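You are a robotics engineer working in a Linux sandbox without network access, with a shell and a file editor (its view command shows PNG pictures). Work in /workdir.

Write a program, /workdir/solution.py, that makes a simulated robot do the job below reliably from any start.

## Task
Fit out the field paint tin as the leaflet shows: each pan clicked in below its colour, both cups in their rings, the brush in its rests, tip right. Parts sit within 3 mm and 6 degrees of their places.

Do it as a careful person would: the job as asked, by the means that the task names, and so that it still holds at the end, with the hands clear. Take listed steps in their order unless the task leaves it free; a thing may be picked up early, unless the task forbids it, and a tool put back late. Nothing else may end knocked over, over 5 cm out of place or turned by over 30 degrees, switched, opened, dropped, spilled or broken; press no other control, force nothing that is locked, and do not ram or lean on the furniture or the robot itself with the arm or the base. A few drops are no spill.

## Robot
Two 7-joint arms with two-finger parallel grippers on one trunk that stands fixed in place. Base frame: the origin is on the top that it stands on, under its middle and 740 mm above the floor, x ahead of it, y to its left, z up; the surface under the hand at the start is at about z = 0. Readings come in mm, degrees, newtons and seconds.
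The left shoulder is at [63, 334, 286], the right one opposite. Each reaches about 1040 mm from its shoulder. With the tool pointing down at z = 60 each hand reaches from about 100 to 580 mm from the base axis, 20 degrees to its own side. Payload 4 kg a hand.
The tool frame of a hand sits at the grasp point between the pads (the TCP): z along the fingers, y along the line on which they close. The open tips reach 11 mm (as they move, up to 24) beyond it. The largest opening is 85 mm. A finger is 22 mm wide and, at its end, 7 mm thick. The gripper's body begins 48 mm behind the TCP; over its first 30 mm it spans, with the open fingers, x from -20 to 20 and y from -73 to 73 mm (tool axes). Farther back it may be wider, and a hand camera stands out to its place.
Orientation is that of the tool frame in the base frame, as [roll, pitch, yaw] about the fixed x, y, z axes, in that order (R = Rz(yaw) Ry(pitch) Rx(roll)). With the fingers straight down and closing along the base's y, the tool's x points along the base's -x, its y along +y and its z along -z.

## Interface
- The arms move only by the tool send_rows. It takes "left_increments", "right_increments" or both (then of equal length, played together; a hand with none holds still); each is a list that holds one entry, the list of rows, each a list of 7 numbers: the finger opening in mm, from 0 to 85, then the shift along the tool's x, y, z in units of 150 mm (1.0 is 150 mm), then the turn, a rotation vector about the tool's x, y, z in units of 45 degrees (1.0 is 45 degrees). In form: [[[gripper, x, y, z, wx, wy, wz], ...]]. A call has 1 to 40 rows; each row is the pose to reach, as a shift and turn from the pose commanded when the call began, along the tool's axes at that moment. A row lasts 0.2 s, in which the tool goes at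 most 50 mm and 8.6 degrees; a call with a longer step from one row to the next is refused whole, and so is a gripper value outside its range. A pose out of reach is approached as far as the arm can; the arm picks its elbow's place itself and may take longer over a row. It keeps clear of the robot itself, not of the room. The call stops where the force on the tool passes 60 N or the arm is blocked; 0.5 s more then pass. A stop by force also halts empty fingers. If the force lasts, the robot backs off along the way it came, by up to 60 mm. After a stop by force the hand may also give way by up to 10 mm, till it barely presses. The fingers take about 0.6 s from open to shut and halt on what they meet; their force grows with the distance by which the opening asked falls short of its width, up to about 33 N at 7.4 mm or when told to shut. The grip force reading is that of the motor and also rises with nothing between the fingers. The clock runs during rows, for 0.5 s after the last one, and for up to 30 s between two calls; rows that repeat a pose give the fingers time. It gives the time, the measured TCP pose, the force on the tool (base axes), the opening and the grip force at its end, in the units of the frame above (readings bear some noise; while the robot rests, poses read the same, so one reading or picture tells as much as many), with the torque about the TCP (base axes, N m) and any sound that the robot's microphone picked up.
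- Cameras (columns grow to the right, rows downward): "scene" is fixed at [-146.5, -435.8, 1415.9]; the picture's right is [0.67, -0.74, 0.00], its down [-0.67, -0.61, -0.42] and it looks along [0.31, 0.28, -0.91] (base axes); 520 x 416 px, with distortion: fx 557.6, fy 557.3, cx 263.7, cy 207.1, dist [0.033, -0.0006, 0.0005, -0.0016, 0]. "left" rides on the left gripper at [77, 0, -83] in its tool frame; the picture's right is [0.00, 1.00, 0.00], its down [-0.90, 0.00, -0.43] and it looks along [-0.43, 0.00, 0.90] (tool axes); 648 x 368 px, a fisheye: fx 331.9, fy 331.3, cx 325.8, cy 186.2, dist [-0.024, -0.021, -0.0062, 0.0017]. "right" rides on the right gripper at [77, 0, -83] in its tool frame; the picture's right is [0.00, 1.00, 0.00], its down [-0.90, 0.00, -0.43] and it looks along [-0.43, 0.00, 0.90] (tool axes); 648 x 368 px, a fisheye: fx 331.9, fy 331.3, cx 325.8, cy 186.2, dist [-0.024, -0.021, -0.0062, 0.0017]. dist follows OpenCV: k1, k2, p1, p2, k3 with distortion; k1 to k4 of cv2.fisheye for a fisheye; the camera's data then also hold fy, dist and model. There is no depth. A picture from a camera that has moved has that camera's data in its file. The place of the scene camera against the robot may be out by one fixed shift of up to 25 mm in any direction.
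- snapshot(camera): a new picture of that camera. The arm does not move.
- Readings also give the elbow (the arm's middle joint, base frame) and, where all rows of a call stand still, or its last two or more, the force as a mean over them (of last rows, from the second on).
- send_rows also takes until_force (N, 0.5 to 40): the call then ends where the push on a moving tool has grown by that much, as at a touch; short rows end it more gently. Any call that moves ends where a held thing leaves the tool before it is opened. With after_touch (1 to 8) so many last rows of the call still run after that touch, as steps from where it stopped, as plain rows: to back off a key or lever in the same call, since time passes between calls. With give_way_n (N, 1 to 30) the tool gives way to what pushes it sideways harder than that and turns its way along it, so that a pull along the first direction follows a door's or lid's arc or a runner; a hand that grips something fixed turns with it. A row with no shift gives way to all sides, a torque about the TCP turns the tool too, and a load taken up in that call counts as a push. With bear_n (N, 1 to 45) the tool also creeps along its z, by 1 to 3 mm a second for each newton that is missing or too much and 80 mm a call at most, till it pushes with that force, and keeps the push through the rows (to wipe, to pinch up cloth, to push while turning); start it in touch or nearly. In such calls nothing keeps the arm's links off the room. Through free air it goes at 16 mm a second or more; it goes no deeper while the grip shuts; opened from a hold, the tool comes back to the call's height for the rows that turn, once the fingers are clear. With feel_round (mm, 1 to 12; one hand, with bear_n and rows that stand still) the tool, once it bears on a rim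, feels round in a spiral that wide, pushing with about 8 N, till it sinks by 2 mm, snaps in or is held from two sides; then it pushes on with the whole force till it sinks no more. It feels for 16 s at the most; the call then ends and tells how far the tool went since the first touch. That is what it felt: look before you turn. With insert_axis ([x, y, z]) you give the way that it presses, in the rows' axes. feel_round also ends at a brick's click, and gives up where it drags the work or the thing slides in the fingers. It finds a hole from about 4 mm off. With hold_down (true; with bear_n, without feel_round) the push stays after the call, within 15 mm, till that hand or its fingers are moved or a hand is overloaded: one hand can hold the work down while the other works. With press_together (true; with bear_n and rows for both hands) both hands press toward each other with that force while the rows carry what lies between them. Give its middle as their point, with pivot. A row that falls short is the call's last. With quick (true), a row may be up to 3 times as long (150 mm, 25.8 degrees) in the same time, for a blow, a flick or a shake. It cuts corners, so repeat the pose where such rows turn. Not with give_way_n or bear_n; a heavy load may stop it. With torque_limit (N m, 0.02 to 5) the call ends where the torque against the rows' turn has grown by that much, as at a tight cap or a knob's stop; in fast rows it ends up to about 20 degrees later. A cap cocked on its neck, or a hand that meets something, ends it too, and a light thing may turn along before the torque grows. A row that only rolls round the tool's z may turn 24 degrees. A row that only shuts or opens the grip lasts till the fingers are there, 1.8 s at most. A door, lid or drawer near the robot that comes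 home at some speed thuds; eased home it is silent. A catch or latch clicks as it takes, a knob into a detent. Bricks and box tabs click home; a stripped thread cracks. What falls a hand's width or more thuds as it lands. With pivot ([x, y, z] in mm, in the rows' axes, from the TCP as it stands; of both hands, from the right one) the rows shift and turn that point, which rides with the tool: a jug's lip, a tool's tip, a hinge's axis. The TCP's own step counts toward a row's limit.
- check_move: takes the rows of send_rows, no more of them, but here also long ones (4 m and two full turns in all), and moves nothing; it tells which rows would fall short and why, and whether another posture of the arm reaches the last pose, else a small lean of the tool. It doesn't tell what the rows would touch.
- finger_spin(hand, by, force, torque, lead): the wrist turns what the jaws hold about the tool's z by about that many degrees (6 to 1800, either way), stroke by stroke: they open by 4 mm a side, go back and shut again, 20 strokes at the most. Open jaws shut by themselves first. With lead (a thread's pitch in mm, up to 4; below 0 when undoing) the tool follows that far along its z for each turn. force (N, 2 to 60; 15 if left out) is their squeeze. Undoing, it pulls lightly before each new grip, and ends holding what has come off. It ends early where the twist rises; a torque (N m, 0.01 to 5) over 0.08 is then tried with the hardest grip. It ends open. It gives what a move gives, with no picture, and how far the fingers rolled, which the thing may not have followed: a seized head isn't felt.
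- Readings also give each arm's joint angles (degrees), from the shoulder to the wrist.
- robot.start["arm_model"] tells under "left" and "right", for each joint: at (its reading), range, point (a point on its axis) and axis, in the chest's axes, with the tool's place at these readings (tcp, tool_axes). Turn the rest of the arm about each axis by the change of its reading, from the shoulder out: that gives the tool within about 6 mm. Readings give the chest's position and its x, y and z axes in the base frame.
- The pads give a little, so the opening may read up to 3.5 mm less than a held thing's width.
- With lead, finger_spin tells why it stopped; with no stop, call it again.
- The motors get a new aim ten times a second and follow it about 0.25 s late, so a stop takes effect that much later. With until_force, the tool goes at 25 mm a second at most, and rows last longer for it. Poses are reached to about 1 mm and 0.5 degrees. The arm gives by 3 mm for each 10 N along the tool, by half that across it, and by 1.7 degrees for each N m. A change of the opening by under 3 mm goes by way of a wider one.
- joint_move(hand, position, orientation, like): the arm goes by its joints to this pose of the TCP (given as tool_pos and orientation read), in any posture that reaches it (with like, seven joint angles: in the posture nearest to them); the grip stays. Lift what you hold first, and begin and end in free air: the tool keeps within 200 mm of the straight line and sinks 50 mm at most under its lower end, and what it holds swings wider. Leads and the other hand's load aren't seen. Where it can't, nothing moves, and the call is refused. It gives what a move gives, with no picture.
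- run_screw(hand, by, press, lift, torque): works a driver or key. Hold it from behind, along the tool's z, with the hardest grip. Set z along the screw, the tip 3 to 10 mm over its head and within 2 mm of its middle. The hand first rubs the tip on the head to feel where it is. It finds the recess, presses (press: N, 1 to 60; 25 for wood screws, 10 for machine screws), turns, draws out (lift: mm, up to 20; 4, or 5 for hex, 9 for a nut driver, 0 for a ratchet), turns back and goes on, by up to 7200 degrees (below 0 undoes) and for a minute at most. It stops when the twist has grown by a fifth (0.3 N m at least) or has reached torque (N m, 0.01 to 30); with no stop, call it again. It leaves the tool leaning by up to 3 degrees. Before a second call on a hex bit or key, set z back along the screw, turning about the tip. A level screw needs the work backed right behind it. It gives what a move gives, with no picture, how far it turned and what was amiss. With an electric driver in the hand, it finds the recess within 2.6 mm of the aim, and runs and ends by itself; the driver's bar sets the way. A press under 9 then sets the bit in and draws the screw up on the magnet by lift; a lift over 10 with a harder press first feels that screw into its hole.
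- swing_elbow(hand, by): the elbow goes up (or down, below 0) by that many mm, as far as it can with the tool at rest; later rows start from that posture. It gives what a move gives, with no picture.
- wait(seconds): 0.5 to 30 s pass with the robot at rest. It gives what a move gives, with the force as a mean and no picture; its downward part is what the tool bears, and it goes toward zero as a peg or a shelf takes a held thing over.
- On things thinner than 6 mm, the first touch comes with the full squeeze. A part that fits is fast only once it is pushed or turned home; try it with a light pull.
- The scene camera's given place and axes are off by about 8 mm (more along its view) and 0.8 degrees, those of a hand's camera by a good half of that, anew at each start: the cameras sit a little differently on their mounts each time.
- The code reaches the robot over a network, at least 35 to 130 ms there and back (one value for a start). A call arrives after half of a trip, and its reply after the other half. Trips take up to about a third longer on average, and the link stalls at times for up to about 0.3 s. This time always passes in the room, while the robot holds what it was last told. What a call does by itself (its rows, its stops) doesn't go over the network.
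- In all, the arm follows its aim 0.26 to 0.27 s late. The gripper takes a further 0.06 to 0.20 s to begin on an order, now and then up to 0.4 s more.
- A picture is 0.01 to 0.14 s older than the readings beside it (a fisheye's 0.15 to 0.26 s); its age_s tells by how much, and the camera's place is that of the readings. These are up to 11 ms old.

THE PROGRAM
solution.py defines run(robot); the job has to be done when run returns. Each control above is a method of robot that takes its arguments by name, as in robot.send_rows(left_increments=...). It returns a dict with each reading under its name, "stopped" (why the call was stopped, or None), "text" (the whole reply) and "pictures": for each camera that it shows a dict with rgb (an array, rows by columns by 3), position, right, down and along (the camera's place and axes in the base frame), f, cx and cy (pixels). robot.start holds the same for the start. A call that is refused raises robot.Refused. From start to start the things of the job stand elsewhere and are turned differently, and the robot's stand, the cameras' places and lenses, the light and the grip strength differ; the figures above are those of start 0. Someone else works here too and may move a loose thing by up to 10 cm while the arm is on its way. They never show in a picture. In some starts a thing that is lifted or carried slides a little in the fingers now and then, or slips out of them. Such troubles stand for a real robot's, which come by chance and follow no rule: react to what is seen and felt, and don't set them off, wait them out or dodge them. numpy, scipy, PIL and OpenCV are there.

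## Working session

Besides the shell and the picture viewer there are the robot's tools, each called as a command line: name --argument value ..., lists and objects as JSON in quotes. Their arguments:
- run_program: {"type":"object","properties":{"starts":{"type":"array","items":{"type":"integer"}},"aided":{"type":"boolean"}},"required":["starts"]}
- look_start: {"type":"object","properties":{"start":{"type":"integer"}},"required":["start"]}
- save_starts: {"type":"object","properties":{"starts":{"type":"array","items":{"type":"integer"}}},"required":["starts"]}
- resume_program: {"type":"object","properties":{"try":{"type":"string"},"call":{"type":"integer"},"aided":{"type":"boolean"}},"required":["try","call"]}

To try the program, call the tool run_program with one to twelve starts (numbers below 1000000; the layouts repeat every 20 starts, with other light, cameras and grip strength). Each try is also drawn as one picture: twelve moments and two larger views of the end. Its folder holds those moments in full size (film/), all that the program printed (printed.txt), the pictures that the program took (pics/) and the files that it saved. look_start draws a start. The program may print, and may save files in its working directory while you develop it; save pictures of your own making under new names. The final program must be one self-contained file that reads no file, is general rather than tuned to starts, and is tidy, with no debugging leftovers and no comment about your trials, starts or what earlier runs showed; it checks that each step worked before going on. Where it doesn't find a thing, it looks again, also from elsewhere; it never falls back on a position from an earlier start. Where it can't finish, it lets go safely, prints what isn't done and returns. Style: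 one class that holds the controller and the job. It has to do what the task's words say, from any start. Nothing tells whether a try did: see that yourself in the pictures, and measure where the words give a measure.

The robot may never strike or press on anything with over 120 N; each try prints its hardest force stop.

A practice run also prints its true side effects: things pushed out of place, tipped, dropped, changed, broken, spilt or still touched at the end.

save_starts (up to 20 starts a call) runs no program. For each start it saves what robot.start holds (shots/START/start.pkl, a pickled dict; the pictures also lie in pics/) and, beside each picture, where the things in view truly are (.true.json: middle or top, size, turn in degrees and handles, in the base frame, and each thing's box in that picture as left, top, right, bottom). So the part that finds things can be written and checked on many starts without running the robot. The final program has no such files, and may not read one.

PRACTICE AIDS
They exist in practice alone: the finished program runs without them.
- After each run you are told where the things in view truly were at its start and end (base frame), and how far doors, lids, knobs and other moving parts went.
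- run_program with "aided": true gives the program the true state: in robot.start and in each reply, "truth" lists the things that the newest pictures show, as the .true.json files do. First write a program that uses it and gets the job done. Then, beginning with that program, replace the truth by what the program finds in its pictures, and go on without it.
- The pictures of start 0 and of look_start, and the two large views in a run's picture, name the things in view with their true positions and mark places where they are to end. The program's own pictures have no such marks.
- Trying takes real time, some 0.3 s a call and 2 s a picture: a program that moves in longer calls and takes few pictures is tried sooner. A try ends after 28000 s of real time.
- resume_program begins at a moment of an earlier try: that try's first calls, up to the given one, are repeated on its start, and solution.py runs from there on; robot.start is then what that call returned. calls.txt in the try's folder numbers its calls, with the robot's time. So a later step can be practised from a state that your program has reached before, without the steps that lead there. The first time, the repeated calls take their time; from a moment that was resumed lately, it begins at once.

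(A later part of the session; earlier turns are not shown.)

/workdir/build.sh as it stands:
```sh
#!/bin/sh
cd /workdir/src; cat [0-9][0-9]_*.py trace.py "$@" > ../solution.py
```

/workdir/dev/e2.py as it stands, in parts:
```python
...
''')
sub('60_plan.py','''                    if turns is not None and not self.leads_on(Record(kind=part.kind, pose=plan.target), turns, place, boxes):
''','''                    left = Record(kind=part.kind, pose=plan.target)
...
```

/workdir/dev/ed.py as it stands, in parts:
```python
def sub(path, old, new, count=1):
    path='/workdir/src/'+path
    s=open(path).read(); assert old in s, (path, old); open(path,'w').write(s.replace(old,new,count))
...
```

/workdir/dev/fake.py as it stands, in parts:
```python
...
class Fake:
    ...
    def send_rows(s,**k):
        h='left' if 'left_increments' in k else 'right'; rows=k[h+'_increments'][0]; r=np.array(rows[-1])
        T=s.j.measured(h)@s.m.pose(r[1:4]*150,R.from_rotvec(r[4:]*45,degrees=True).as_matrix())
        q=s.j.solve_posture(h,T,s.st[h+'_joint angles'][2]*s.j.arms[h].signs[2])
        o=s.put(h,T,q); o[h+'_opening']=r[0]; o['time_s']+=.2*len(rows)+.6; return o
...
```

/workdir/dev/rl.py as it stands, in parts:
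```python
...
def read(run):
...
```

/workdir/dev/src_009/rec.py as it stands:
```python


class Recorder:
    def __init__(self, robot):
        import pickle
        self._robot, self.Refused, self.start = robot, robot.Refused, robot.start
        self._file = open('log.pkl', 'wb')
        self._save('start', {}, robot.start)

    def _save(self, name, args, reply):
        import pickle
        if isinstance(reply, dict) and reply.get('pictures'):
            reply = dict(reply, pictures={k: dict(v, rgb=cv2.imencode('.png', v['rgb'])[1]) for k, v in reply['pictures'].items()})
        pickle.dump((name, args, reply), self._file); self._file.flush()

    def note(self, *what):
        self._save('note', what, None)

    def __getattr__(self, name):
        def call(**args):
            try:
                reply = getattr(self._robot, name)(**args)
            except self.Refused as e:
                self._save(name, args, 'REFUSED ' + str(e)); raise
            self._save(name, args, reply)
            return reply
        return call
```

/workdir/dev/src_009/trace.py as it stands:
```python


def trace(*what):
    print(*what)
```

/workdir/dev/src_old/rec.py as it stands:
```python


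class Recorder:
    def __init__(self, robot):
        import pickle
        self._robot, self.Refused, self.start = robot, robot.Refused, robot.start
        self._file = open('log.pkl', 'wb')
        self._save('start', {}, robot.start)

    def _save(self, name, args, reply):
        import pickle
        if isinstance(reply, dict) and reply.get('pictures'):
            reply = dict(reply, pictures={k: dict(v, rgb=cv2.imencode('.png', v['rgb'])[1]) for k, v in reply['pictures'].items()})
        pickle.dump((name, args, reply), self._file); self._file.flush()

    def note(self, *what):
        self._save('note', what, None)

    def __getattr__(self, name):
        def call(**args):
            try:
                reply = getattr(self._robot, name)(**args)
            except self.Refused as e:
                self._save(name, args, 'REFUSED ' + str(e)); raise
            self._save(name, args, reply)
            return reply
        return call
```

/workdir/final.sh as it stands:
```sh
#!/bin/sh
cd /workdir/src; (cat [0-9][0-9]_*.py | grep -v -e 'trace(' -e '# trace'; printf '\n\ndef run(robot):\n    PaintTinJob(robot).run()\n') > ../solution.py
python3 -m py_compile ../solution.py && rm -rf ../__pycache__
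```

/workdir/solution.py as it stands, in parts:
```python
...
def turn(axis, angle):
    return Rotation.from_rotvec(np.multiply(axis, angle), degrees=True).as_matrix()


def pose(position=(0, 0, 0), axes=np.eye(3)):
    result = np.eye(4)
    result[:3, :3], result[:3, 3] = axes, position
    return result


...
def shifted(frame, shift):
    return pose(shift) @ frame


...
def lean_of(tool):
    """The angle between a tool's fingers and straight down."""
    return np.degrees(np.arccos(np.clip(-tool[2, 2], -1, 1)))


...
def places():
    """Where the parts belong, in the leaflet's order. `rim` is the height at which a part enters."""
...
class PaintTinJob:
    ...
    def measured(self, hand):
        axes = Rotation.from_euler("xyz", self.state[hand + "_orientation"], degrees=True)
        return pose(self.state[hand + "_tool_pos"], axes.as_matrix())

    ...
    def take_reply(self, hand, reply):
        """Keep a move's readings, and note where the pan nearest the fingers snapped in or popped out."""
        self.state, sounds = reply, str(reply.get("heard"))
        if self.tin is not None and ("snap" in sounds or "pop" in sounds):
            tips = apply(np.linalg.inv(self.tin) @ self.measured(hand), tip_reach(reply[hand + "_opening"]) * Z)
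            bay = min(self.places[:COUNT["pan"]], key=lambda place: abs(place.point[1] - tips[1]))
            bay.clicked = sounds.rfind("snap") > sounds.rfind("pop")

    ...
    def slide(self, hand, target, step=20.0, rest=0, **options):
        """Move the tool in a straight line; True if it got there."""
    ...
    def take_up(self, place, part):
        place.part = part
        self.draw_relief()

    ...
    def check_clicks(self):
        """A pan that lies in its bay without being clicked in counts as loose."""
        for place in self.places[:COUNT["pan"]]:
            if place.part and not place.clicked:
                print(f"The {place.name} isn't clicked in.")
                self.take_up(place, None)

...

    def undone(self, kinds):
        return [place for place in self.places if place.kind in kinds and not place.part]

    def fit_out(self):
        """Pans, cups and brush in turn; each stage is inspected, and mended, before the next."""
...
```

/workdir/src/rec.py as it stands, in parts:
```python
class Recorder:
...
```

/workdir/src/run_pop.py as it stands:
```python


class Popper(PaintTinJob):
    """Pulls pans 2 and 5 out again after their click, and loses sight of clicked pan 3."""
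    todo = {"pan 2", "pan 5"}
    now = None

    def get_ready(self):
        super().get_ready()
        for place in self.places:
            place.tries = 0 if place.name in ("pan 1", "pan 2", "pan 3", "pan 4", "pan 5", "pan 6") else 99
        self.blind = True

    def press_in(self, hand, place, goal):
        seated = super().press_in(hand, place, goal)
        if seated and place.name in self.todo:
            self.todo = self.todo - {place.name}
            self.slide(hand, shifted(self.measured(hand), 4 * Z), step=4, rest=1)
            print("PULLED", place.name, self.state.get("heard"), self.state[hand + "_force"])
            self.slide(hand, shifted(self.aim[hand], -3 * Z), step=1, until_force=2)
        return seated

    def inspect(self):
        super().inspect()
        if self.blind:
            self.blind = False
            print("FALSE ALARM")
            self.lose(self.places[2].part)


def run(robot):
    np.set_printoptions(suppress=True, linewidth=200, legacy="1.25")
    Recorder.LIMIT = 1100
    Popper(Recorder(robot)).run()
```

```bash
cd /workdir; ./final.sh; cat runs/025_start104/printed.txt
```

```text
tin right [ 304.75 -129.27   -0.02] -0.04 [-2.05  1.9   0.03  0.08 -0.06  0.5 ]
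tin left [ 304.27 -129.04    0.42] -0.01 [-3.5   3.1  -8.51  0.23  0.19  0.02]
  fit cup [ 460. -400.   35.] [ 0. -0.  1.] 2 33 0.95
  fit cup [460. 141.  35.] [ 0. -0.  1.] 1 22 0.96
  fit brush [ 348. -355.   30.] [-0.  0.  1.] 2 57 0.86
  fit pan [ 380. -429.   25.] [-0. -0.  1.] 3 59 0.95
  fit pan [ 310. -429.   25.] [-0. -0.  1.] 3 55 0.92
  fit pan [268. 187.  25.] [ 0. -0.  1.] 3 60 0.94
  fit pan [390. 180.  25.] [ 0. -0.  1.] 2 37 0.97
  fit pan [214. 239.  25.] [ 0. -0.  1.] 3 51 0.9
  fit pan [ 190. -503.   25.] [-0. -0.  1.] 2 40 0.91
  fit pan [310. 111.  25.] [-0.  0.  1.] 3 46 0.97
  fit pan [403.  53.  25.] [ 0. -0.  1.] 3 43 0.96
  fit pan [171. 104.  17.] [0.  0.9 0.5] 3 20 0.81
plan pan 1 114.6 left None [268. 187.  25.] [ 0. -0.  1.] lean 0 cost 3
  confirm [-0.   0.3 -0. ] 0.1 30 0.96
  press [ 0.6 -0.2 -0.3] True
plan pan 2 156.8 right None [ 190. -503.   25.] [-0. -0.  1.] lean 15 cost 26
  confirm [ 0.1 -0.3 -0. ] 0.1 33 0.96
  press [ 0.4  0.5 -0.2] True
PULLED pan 2 None [-0.5, -0.7, -4.0]
plan pan 3 206.0 left None [214. 239.  25.] [ 0. -0.  1.] lean 15 cost 21
  confirm [1.1 0.4 0. ] 3.2 -24 0.06
  fit pan [282. 170.  25.] [-0. -0.  1.] 1 24 0.95
plan pan 3 231.2 left None [282. 170.  25.] [-0. -0.  1.] lean 0 cost 0
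  confirm [ 0.3 -0.2 -0. ] 0.4 31 0.97
  press [ 0.4 -0.   0. ] True
plan pan 4 253.4 left None [390. 180.  25.] [ 0. -0.  1.] lean 0 cost 3
  confirm [ 0.2  0.2 -0. ] 0.1 32 0.98
  press [ 0.3  0.1 -0.1] True
plan pan 5 278.4 right None [ 380. -429.   25.] [-0. -0.  1.] lean 0 cost 2
  confirm [ 0.1 -0.6 -0. ] 0.2 31 0.97
  press [ 0.8 -0.5  0.1] True
PULLED pan 5 None [0.4, -0.3, -4.2]
plan pan 6 321.8 left None [403.  53.  25.] [ 0. -0.  1.] lean 0 cost 7
  confirm [-0.   0.1  0. ] 0.1 31 0.98
  press [ 0.7  0.1 -0.2] True
inspect ('pan 5', 0.79, [0.4, -0.1, -0.3]) ('pan 2', 0.91, [0.5, -0.2, -0.1]) [('pan 6', 0.82, [0.4, -0.0, -0.2])]
FALSE ALARM
  fit pan [321. -77.  29.] [0. 0. 1.] 3 80 0.9
inspect ('pan 5', 0.81, [0.3, -0.2, -0.3]) ('pan 4', 0.83, [0.4, 0.0, -0.5]) [('pan 6', 0.82, [0.4, -0.2, -0.1])]
Not in place: pan 7, pan 8, pan 9, left cup, right cup, brush.
```

```bash
cd /workdir; python3 - <<'E'
s=open('src/run_pop.py').read()
a=s.index('            self.slide(hand, shifted(self.measured(hand), 4'); b=s.index('        return seated')
s=s[:a]+'''            for up, tilt in ((3, 3), (4, -4), (5, 5), (6, -6), (8, 0), (10, 0)):
                way = self.aim[hand][2, :3] * up / 150
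                rows = [[0, *way.tolist(), tilt / 45, 0, 0]] * 2 + [[0, *(way * 0.3).tolist(), 0, 0, 0]] * 2
                self.take_reply(hand, self.robot.send_rows(**{hand + "_increments": [rows]}))
                self.aim[hand] = pose(self.measured(hand)[:3, 3], self.aim[hand][:3, :3])
                print("PULLED", place.name, up, self.state.get("heard"), self.state[hand + "_force"], place.clicked)
                if not place.clicked:
                    break
                self.slide(hand, shifted(goal, -1 * Z), step=1, until_force=4)
'''+s[b:]
s=s.replace('todo = {"pan 2", "pan 5"}','todo = {"pan 2", "pan 4"}').replace('("pan 1", "pan 2", "pan 3", "pan 4", "pan 5", "pan 6")','("pan 1", "pan 2", "pan 3", "pan 4")').replace('self.blind = True','self.blind = False')
s=s.replace('''        for place in self.places:
            place.tries''','''        self.order = [self.places[k] for k in (0, 2, 1, 3)]
        for place in self.places:
            place.tries''').replace('''    def inspect(self):''','''    def undone(self, kinds):
        return sorted(super().undone(kinds), key=lambda place: place.name == "pan 2")

    def inspect(self):''')
open('src/run_pop.py','w').write(s)
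E
./build.sh rec.py run_pop.py; python3 -m py_compile solution.py
```

```text
(no output)
```

run_program --starts '[100]' --aided true

```text
start 100: the program ran to its end; ended at 665 s after 304 calls; force stops 0; side effects: none; picture: runs/026_start100/film.png
truly, at the start (base frame, mm): water cup middle [476.0, 71.0, 35.0], turned 104.0 degrees; water cup middle [460.0, -400.0, 35.0], turned -90.0 degrees; pocket brush middle [349.0, -355.0, 30.0], turned -90.0 degrees; yellow paint pan middle [320.0, 180.0, 25.0], turned -83.0 degrees; orange paint pan middle [142.0, -399.0, 7.0], turned 93.0 degrees; red paint pan middle [276.0, 272.0, 7.0], turned -154.0 degrees; pink paint pan middle [390.0, 180.0, 25.0], turned -98.0 degrees; purple paint pan middle [380.0, -430.0, 25.0], turned -86.0 degrees; blue paint pan middle [400.0, 76.0, 25.0], turned 82.0 degrees; teal paint pan middle [187.0, 109.0, 25.0], turned -128.0 degrees; green paint pan middle [259.0, -504.0, 25.0], turned 168.0 degrees; brown paint pan middle [310.0, 110.0, 25.0], turned -93.0 degrees; field paint tin lid middle [423.0, -130.0, 28.0], turned to -0.0 degrees (shut 180.0, open 0.0); paint tin leaflet middle [630.0, 170.0, 133.0], turned -90.0 degrees; field paint tin middle [305.0, -130.0, 26.0], turned -90.0 degrees; drawing board middle [345.0, -130.0, 15.0], turned -90.0 degrees
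truly, at the end (base frame, mm): water cup middle [476.0, 71.0, 35.0], turned 104.0 degrees; water cup middle [460.0, -400.0, 35.0], turned -90.0 degrees; pocket brush middle [348.0, -355.0, 30.0], turned -90.0 degrees; yellow paint pan middle [320.0, -25.0, 36.0], turned -90.0 degrees; orange paint pan middle [320.0, -51.0, 35.0], turned -90.0 degrees; red paint pan middle [321.0, -77.0, 35.0], turned -90.0 degrees; pink paint pan middle [321.0, -103.0, 34.0], turned -90.0 degrees; purple paint pan middle [380.0, -430.0, 25.0], turned -86.0 degrees; blue paint pan middle [400.0, 76.0, 25.0], turned 82.0 degrees; teal paint pan middle [187.0, 109.0, 25.0], turned -128.0 degrees; green paint pan middle [259.0, -504.0, 25.0], turned 168.0 degrees; brown paint pan middle [310.0, 110.0, 25.0], turned -93.0 degrees; paint tin leaflet middle [630.0, 170.0, 133.0], turned -90.0 degrees; blue painting shirt middle [633.0, -601.0, 38.0]; washing basket middle [627.0, -590.0, 30.0], turned -90.0 degrees
truly, parts that move: field paint tin lid turns from 180 (shut) to 0 (open) degrees: -0 at the start, -0 to -0 on the way, -0 at the end
 -2.6, 3.6] True
PULLED pan 2 5 None [0.3, -1.5, -0.7] True
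PULLED pan 2 6 None [0.9, -0.7, 1.9] True
PULLED pan 2 8 None [0.8, 0.3, -2.7] True
PULLED pan 2 10 None [0.0, 0.1, -3.1] True
  tin [ 303.96 -129.1     0.56] 0.29 123.2 0.78
The pan 1 doesn't sit as it should.
inspect ('pan 1', 0.36, [1.3, -3.4, 1.4]) ('pan 3', 0.8, [0.8, 0.0, 4.2]) [('pan 4', 0.75, [0.7, -0.2, 3.8])]
  fit pan [320. -26.  36.] [0. 0. 1.] 3 77 0.87
  tin [ 304.11 -128.85    0.55] 0.11 102.4 0.9
The pan 1 doesn't sit as it should.
The pan 2 doesn't sit as it should.
inspect ('pan 4', 0.83, [0.1, -0.5, 4.4]) ('pan 1', 0.94, [-0.1, -0.5, 6.1]) [('pan 4', 0.83, [0.1, -0.5, 4.4])]
  fit pan [320. -52.  35.] [0. 0. 1.] 3 81 0.88
  fit pan [320. -26.  35.] [0. 0. 1.] 3 79 0.85
  tin [ 304.05 -128.91    0.55] 0.04 98.3 0.88
The pan 1 doesn't sit as it should.
The pan 2 doesn't sit as it should.
The pan 3 doesn't sit as it should.
The pan 4 doesn't sit as it should.
inspect ('pan 4', 0.83, [-0.1, -0.5, 4.7]) ('pan 1', 0.92, [-0.3, -0.4, 6.0]) [('pan 4', 0.83, [-0.1, -0.5, 4.7])]
  fit pan [ 321. -104.   34.] [0. 0. 1.] 3 75 0.82
  fit pan [320. -78.  35.] [0. 0. 1.] 3 82 0.87
  fit pan [320. -52.  35.] [0. 0. 1.] 3 82 0.9
  fit pan [320. -26.  35.] [0. 0. 1.] 3 68 0.83
The pan 1 doesn't sit as it should.
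The pan 2 doesn't sit as it should.
The pan 3 doesn't sit as it should.
inspect ('pan 4', 0.81, [-0.1, -0.6, 3.9]) ('pan 1', 0.94, [-0.3, -0.6, 5.7]) [('pan 4', 0.81, [-0.1, -0.6, 3.9])]
  fit pan [320. -78.  35.] [0. 0. 1.] 3 78 0.85
  fit pan [320. -52.  35.] [0. 0. 1.] 3 77 0.84
  fit pan [320. -26.  35.] [0. 0. 1.] 3 62 0.74
  tin [ 304.25 -128.61    0.55] -0.06 101.3 0.89
The pan 2 doesn't sit as it should.
The pan 3 doesn't sit as it should.
inspect ('pan 4', 0.84, [-0.3, -0.6, 4.3]) ('pan 2', 0.91, [-0.4, -0.7, 5.7]) [('pan 4', 0.84, [-0.3, -0.6, 4.3])]
  fit pan [320. -78.  35.] [0. 0. 1.] 3 80 0.87
  fit pan [320. -52.  35.] [0. 0. 1.] 3 82 0.87
  tin [ 304.42 -128.62    0.55] -0.09 97.7 0.87
The pan 3 doesn't sit as it should.
The pan 4 doesn't sit as it should.
inspect ('pan 4', 0.84, [-0.1, -0.5, 4.6]) ('pan 3', 0.91, [-0.2, -0.7, 5.1]) [('pan 4', 0.84, [-0.1, -0.5, 4.6])]
  fit pan [ 320. -104.   34.] [0. 0. 1.] 3 77 0.84
  fit pan [320. -78.  35.] [0. 0. 1.] 3 83 0.88
inspect ('pan 4', 0.8, [-0.2, -0.7, 4.1]) ('pan 4', 0.8, [-0.2, -0.7, 4.1]) [('pan 4', 0.8, [-0.2, -0.7, 4.1])]
Not in place: pan 1, pan 3, pan 5, pan 6, pan 7, pan 8, pan 9, left cup, right cup, brush, pan 2.
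```

```bash
cd /workdir; ./final.sh
```

```text
(no output)
```

```bash
cd /workdir; cat > src/run_seed.py <<'E'


class Seeded(PaintTinJob):
    def get_ready(self):
        self.slide("right", shifted(self.aim["right"], 120 * Z))
        super().get_ready()
        for k in (0, 2, 3, 4, 5, 6, 7):
            place = self.places[k]
            part = Record(kind="pan", pose=self.tin @ pose(place.point, turn(Z, 90)), flat=True, pictures=[],
                          certain=True, examined=False, misfits=[], evidence=40, share=1)
            self.parts.append(part)
            self.take_up(place, part)
            place.clicked = k != 7
        self.parts = [part for part in self.parts if part.certain]
        self.check_clicks()


def run(robot):
    np.set_printoptions(suppress=True, linewidth=200, legacy="1.25")
    Recorder.LIMIT = 2400
    Seeded(Recorder(robot)).run()
E
./build.sh rec.py run_seed.py; python3 -m py_compile solution.py
```

```text
(no output)
```

resume_program --try "017_start213" --call 352

```text
start 213: the program ran to its end; ended at 1750 s after 329 calls; force stops 0; side effects: none; picture: runs/027_start213/film.png
truly, at the start (base frame, mm): water cup middle [461.0, 69.0, 35.0], turned -117.0 degrees; water cup middle [460.0, -400.0, 35.0], turned -90.0 degrees; pocket brush middle [349.0, -355.0, 30.0], turned -90.0 degrees; yellow paint pan middle [320.0, 180.0, 25.0], turned -83.0 degrees; orange paint pan middle [154.0, -468.0, 7.0], turned 6.0 degrees; red paint pan middle [219.0, 161.0, 25.0], turned -159.0 degrees; pink paint pan middle [390.0, 180.0, 25.0], turned -98.0 degrees; purple paint pan middle [380.0, -430.0, 25.0], turned -86.0 degrees; blue paint pan middle [398.0, 63.0, 25.0], turned -72.0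 degrees; teal paint pan middle [158.0, 71.0, 7.0], turned 22.0 degrees; green paint pan middle [226.0, -491.0, 25.0], turned -131.0 degrees; brown paint pan middle [344.0, 81.0, 25.0], turned -105.0 degrees; field paint tin lid middle [423.0, -130.0, 28.0], turned to -0.0 degrees (shut 180.0, open 0.0); field paint tin middle [305.0, -130.0, 26.0], turned -90.0 degrees; drawing board middle [345.0, -130.0, 15.0], turned -90.0 degrees; paint tin leaflet middle [630.0, 170.0, 133.0], turned -90.0 degrees
truly, at the end (base frame, mm): water cup middle [304.0, 28.0, 39.0], turned -113.0 degrees; water cup middle [304.0, -289.0, 39.0], turned -89.0 degrees; pocket brush middle [270.0, -143.0, 31.0], turned 180.0 degrees; yellow paint pan middle [320.0, -27.0, 29.0], turned -90.0 degrees; orange paint pan middle [320.0, -53.0, 29.0], turned 90.0 degrees; red paint pan middle [320.0, -79.0, 29.0], turned 90.0 degrees; pink paint pan middle [320.0, -105.0, 29.0], turned -90.0 degrees; purple paint pan middle [320.0, -131.0, 29.0], turned -90.0 degrees; blue paint pan middle [320.0, -157.0, 29.0], turned -90.0 degrees; teal paint pan middle [320.0, -183.0, 29.0], turned 90.0 degrees; green paint pan middle [320.0, -209.0, 29.0], turned -90.0 degrees; brown paint pan middle [320.0, -235.0, 29.0], turned -90.0 degrees; paint tin leaflet middle [630.0, 170.0, 133.0], turned -90.0 degrees; blue painting shirt middle [633.0, -601.0, 38.0]; washing basket middle [627.0, -590.0, 30.0], turned -90.0 degrees
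truly, parts that move: field paint tin lid turns from 180 (shut) to 0 (open) degrees: -0 at the start, -0 to -0 on the way, -0 at the end
64  0.04 -0.27  0.08]
  fit cup [ 459. -400.   35.] [0. 0. 1.] 2 34 0.94
  fit cup [461.  68.  35.] [ 0. -0.  1.] 3 38 0.94
  fit brush [ 348. -355.   30.] [-0.  0.  1.] 3 84 0.86
  fit pan [344.  80.  25.] [-0. -0.  1.] 2 43 0.98
  fit pan [ -11. -519.    7.] [ 0. -0. -1.] 2 10 0.84
  fit pan [ -11. -519.    7.] [ 0. -0. -1.] 2 10 0.84
  fit pan [ -11. -519.    7.] [ 0. -0. -1.] 2 10 0.83
The pan 8 isn't clicked in.
plan pan 2 998.7 right None [ 320. -208.   29.] [0. 0. 1.] lean 0 cost 5
  confirm [0.1 0.1 0.1] 0.4 24 0.83
  fit pan [ -11. -520.    7.] [ 0. -0. -1.] 2 10 0.81
  fit pan [ -11. -520.    7.] [ 0. -0. -1.] 2 10 0.81
  fit pan [ -11. -520.    7.] [ 0. -0. -1.] 2 10 0.81
no route right [ -62. -491.   98.]
examine pan [ -11. -520.    7.] [([-12.0, -520.0, 7.0], [0.0, 0.0, -1.0], 27, 0.81)]
plan pan 2 1374.3 right 1 [ -12. -520.    7.] [ 0.  0. -1.] lean 30 cost 53 [ 384. -481.   29.] [-1.  0.  0.]
  confirm [-0.3  0.1 -0.1] 0.9 9 0.7
  confirm [-1.3 -0.9  0. ] 0.3 6 0.67
plan pan 2 1418.8 right 0 [ 382. -481.   29.] [-1.  0.  0.] lean 45 cost 60 [ 384. -481.   25.] [0. 0. 1.]
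  confirm [-0.2  0.5 -0. ] 0.7 23 0.97
  confirm [-0.8 -1.7 -0.2] 0.2 16 0.76
plan pan 2 1467.1 right None [ 383. -482.   25.] [-0. -0.  1.] lean 0 cost -1
  confirm [ 0.7  1.2 -0. ] 0.8 30 0.97
  press [ 1.  -0.8 -0.2] True
plan pan 8 1495.2 right None [ 320. -208.   30.] [0. 0. 1.] lean 0 cost 5
  confirm [-0.   0.3  0.1] 0.2 27 0.87
  press [ 0.9 -0.2 -1. ] True
plan pan 9 1517.7 left None [344.  80.  25.] [-0. -0.  1.] lean 0 cost 4
  confirm [ 0.1  0.2 -0. ] 0.1 32 0.98
  press [ 0.7 -0.4  0.5] True
inspect ('pan 6', 0.84, [0.3, -0.2, -1.3]) ('pan 6', 0.84, [0.3, -0.2, -1.3]) [('pan 9', 0.94, [0.5, -0.3, -1.0])]
plan left cup 1580.5 left None [461.  68.  35.] [ 0. -0.  1.] lean 0 cost 2
  confirm [ 0.1 -0.  -0.1] 0.9 24 0.87
  tin [ 303.61 -130.79    0.43] -0.11 16.0 0.89
  press [ 1.4 -1.   4.6] False
  press [ 1.7 -4.2  1.9] False
plan right cup 1629.5 right None [ 459. -400.   35.] [0. 0. 1.] lean 0 cost 2
  confirm [ 0.  -0.4  0.1] 0.7 22 0.83
  press [0.  0.1 0.2] False
inspect ('pan 4', 0.74, [0.3, 0.0, -0.9]) ('pan 3', 0.8, [0.3, 0.1, -1.0]) [('right cup', 0.95, [-0.1, 0.1, -0.5])]
plan brush 1686.8 right None [ 348. -355.   30.] [-0.  0.  1.] lean 0 cost -5
  confirm [ 0.4  0.1 -0.3] 0.2 33 0.8
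  press [ 0.5 -1.  -0.2] False
inspect ('pan 4', 0.76, [0.5, -0.0, -0.8]) ('brush', 0.91, [0.3, -1.3, -0.7]) [('brush', 0.91, [0.3, -1.3, -0.7])]
The tin is fitted out.
```

```bash
cd /workdir; ./final.sh; cat runs/027_start213/printed.txt | cut -c1-220
```

```text
tin right [ 303.71 -130.41    0.13] -0.07 [-7.02  0.93 -7.36 -0.05  0.38 -0.16]
tin left [ 303.86 -130.56    0.74] -0.0 [ 1.24 -2.39 -4.64  0.04 -0.27  0.08]
  fit cup [ 459. -400.   35.] [0. 0. 1.] 2 34 0.94
  fit cup [461.  68.  35.] [ 0. -0.  1.] 3 38 0.94
  fit brush [ 348. -355.   30.] [-0.  0.  1.] 3 84 0.86
  fit pan [344.  80.  25.] [-0. -0.  1.] 2 43 0.98
  fit pan [ -11. -519.    7.] [ 0. -0. -1.] 2 10 0.84
  fit pan [ -11. -519.    7.] [ 0. -0. -1.] 2 10 0.84
  fit pan [ -11. -519.    7.] [ 0. -0. -1.] 2 10 0.83
The pan 8 isn't clicked in.
plan pan 2 998.7 right None [ 320. -208.   29.] [0. 0. 1.] lean 0 cost 5
  confirm [0.1 0.1 0.1] 0.4 24 0.83
  fit pan [ -11. -520.    7.] [ 0. -0. -1.] 2 10 0.81
  fit pan [ -11. -520.    7.] [ 0. -0. -1.] 2 10 0.81
  fit pan [ -11. -520.    7.] [ 0. -0. -1.] 2 10 0.81
no route right [ -62. -491.   98.]
examine pan [ -11. -520.    7.] [([-12.0, -520.0, 7.0], [0.0, 0.0, -1.0], 27, 0.81)]
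plan pan 2 1374.3 right 1 [ -12. -520.    7.] [ 0.  0. -1.] lean 30 cost 53 [ 384. -481.   29.] [-1.  0.  0.]
  confirm [-0.3  0.1 -0.1] 0.9 9 0.7
  confirm [-1.3 -0.9  0. ] 0.3 6 0.67
plan pan 2 1418.8 right 0 [ 382. -481.   29.] [-1.  0.  0.] lean 45 cost 60 [ 384. -481.   25.] [0. 0. 1.]
  confirm [-0.2  0.5 -0. ] 0.7 23 0.97
  confirm [-0.8 -1.7 -0.2] 0.2 16 0.76
plan pan 2 1467.1 right None [ 383. -482.   25.] [-0. -0.  1.] lean 0 cost -1
  confirm [ 0.7  1.2 -0. ] 0.8 30 0.97
  press [ 1.  -0.8 -0.2] True
plan pan 8 1495.2 right None [ 320. -208.   30.] [0. 0. 1.] lean 0 cost 5
  confirm [-0.   0.3  0.1] 0.2 27 0.87
  press [ 0.9 -0.2 -1. ] True
plan pan 9 1517.7 left None [344.  80.  25.] [-0. -0.  1.] lean 0 cost 4
  confirm [ 0.1  0.2 -0. ] 0.1 32 0.98
  press [ 0.7 -0.4  0.5] True
inspect ('pan 6', 0.84, [0.3, -0.2, -1.3]) ('pan 6', 0.84, [0.3, -0.2, -1.3]) [('pan 9', 0.94, [0.5, -0.3, -1.0])]
plan left cup 1580.5 left None [461.  68.  35.] [ 0. -0.  1.] lean 0 cost 2
  confirm [ 0.1 -0.  -0.1] 0.9 24 0.87
  tin [ 303.61 -130.79    0.43] -0.11 16.0 0.89
  press [ 1.4 -1.   4.6] False
  press [ 1.7 -4.2  1.9] False
plan right cup 1629.5 right None [ 459. -400.   35.] [0. 0. 1.] lean 0 cost 2
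  confirm [ 0.  -0.4  0.1] 0.7 22 0.83
  press [0.  0.1 0.2] False
inspect ('pan 4', 0.74, [0.3, 0.0, -0.9]) ('pan 3', 0.8, [0.3, 0.1, -1.0]) [('right cup', 0.95, [-0.1, 0.1, -0.5])]
plan brush 1686.8 right None [ 348. -355.   30.] [-0.  0.  1.] lean 0 cost -5
  confirm [ 0.4  0.1 -0.3] 0.2 33 0.8
  press [ 0.5 -1.  -0.2] False
inspect ('pan 4', 0.76, [0.5, -0.0, -0.8]) ('brush', 0.91, [0.3, -1.3, -0.7]) [('brush', 0.91, [0.3, -1.3, -0.7])]
The tin is fitted out.
```

View /workdir/runs/027_start213/film.png

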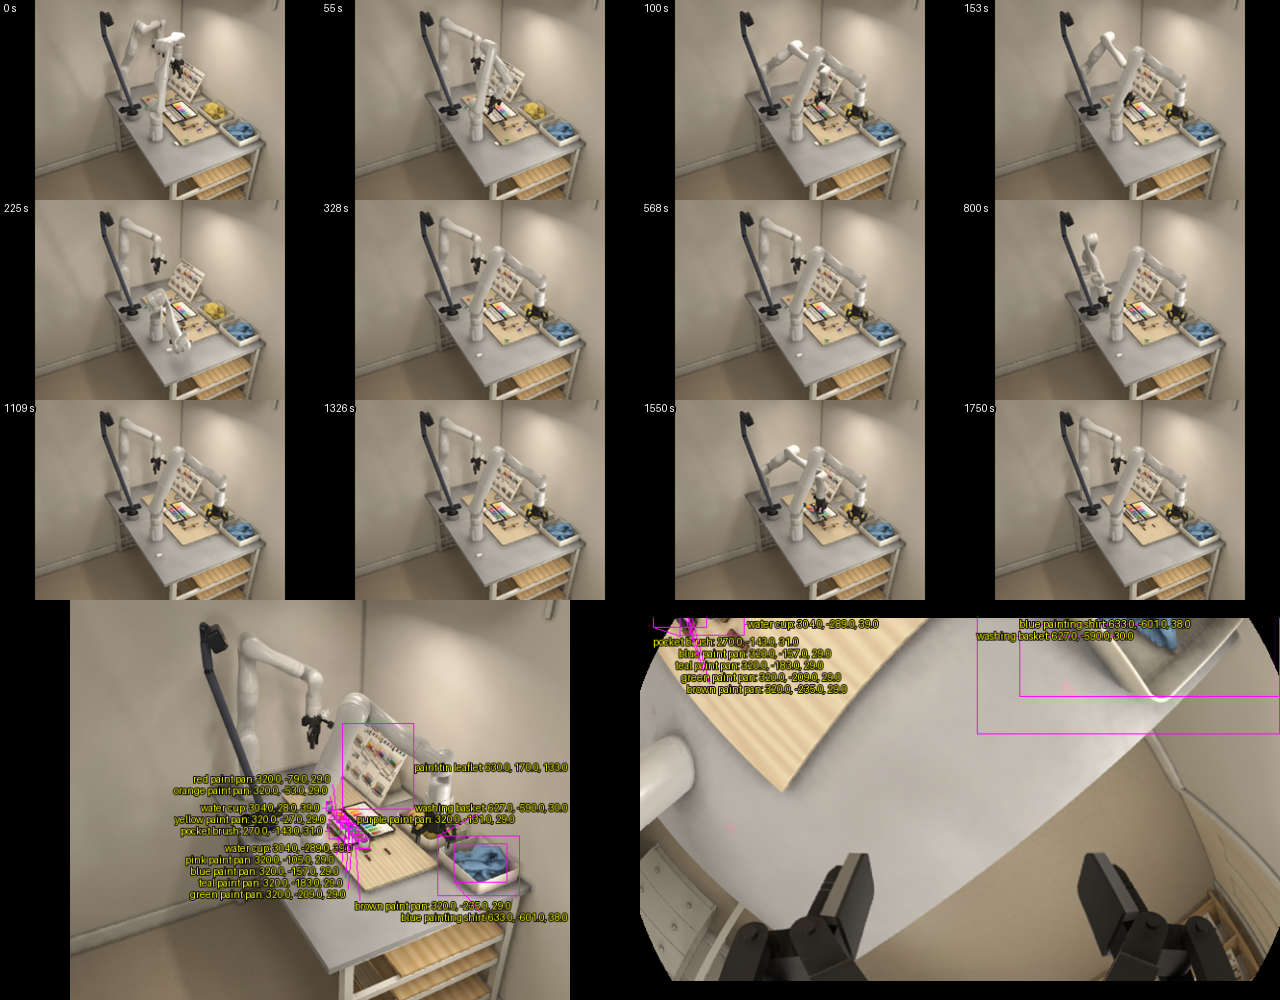

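```bash
cd /workdir; ./final.sh; awk 'length>120{print FILENAME": "FNR": "length}' solution.py; grep -n "trace\|truth" solution.py; python3 -m pyflakes solution.py 2>&1 | head; diff dev/final_b.py solution.py; cp solution.py dev/final_c.py
```

```text
python3.13: No module named pyflakes
20a21
> FREE_TABLE = (-390, 218, -640, 580)
61a63
> GIVE = np.array([0.15, 0.15, 0.3])  # mm for each newton on a tool that points down
66a69
> WIDEST_SURVEY = ((120, 550), (-70, 550), (-270, 520), (-290, 350), (-300, 40))
249,250c252,253
<     return [Record(name=name, kind=kind, point=np.array(point), rim=rim, part=None, swatch=None, tries=0)
<             for name, kind, point, rim in rows]
---
>     return [Record(name=name, kind=kind, point=np.array(point), rim=rim, part=None, swatch=None,
>                    clicked=False, tries=0) for name, kind, point, rim in rows]
443a447,454
>     def take_reply(self, hand, reply):
>         """Keep a move's readings, and note where the pan nearest the fingers snapped in or popped out."""
>         self.state, sounds = reply, str(reply.get("heard"))
>         if self.tin is not None and ("snap" in sounds or "pop" in sounds):
>             tips = apply(np.linalg.inv(self.tin) @ self.measured(hand), tip_reach(reply[hand + "_opening"]) * Z)
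>             bay = min(self.places[:COUNT["pan"]], key=lambda place: abs(place.point[1] - tips[1]))
>             bay.clicked = sounds.rfind("snap") > sounds.rfind("pop")
> 
455c466
<         self.state = self.robot.send_rows(**{hand + "_increments": [rows + rows[-1:] * rest]}, **options)
---
>         self.take_reply(hand, self.robot.send_rows(**{hand + "_increments": [rows + rows[-1:] * rest]}, **options))
552,553c563,564
<                     self.state = self.robot.joint_move(hand=hand, position=stop[:3, 3].tolist(),
<                                                        orientation=orientation.tolist(), like=angles.tolist())
---
>                     self.take_reply(hand, self.robot.joint_move(hand=hand, position=stop[:3, 3].tolist(),
>                                                                 orientation=orientation.tolist(), like=angles.tolist()))
902c913
<         area, height = (-260, 218, -540, 540), 22
---
>         area, height = FREE_TABLE, 22
1218,1219c1229,1230
<         for hand in hands:
<             yield self.survey(hand, WIDER_SURVEY), None
---
>         for points, hand in product((WIDER_SURVEY, WIDEST_SURVEY), hands):
>             yield self.survey(hand, points), None
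1296c1307,1308
<                 depths = np.subtract(SEATING_DEPTHS[part.kind], 0.11 * lean_of(axes))
---
>                 corner = 11 * np.sin(np.radians(abs(angle)))  # a leaning finger's lower corner meets the rails first
>                 depths = np.subtract(SEATING_DEPTHS[part.kind], corner)
1403,1405c1415,1419
<         """Stop pushing: aim the tool at where it is."""
<         if np.linalg.norm(self.state[hand + "_force"]) > 3:
<             self.slide(hand, pose(self.measured(hand)[:3, 3], self.aim[hand][:3, :3]))
---
>         """Take back most of a push. More would be a pull, which draws a clicked pan out again."""
>         for _ in range(2):
>             force = np.array(self.state[hand + "_force"])
>             if np.linalg.norm(force) > 3:
>                 self.slide(hand, shifted(self.aim[hand], GIVE * force), step=2)
1436,1439d1449
<             if self.sits(part, place):
<                 self.let_go(hand, plan.opening)
<                 self.take_up(place, part)
<                 return False
1484a1495
>         place.clicked = False
1490,1492c1501
<             if place.kind == "pan":
<                 return "snap" in self.state["text"]
<             return height() < depth / 2 or "it sank" in self.state["text"]
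---
>             return place.clicked if place.kind == "pan" else height() < depth / 2 or "it sank" in self.state["text"]
1533c1542
<                     load.part.pose = self.tin @ in_tin
---
>                     load.part.pose, load.part.pictures = self.tin @ in_tin, []
1544a1554,1556
>         if place.clicked and np.linalg.norm(part.pose[:3, 3] - apply(self.tin, place.point)) < 8:
>             self.take_up(place, part)
>             return True
1559a1572,1578
>     def check_clicks(self):
>         """A pan that lies in its bay without being clicked in counts as loose."""
>         for place in self.places[:COUNT["pan"]]:
>             if place.part and not place.clicked:
>                 print(f"The {place.name} isn't clicked in.")
>                 self.take_up(place, None)
> 
1577c1596,1597
<             elif place.part:
---
>             self.check_clicks()
>             if place.part:
```

```bash
cd /workdir/dev; python3 - <<'E'
from ed import *
sub('60_plan.py','''                corner = 11 * np.sin(np.radians(abs(angle)))  # a leaning finger's lower corner meets the rails first
''','''                corner = 11 * np.sin(np.radians(lean_of(axes)))  # a leaning finger's lower corner hangs this far
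''')
E
cd ..; ./build.sh rec.py run_rec.py; cd dev; (timeout 500 python3 t_plan.py 0 2 4 6 8 13 > /tmp/p1.txt 2>&1 &  timeout 500 python3 t_plan.py 7 9 11 14 16 19 > /tmp/p2.txt 2>&1; wait); cat /tmp/p1.txt /tmp/p2.txt | grep -c . ; grep -h "NO\|Error\|==" /tmp/p1.txt /tmp/p2.txt | tr '\n' ' '; cd ..; ./final.sh; awk 'length>120{print FNR": "length}' solution.py; cp solution.py dev/final_c.py
```

```text
63
== 0 == 2 == 4 == 6 == 8 == 13 == 7 == 9 == 11 == 14 == 16 == 19 
```

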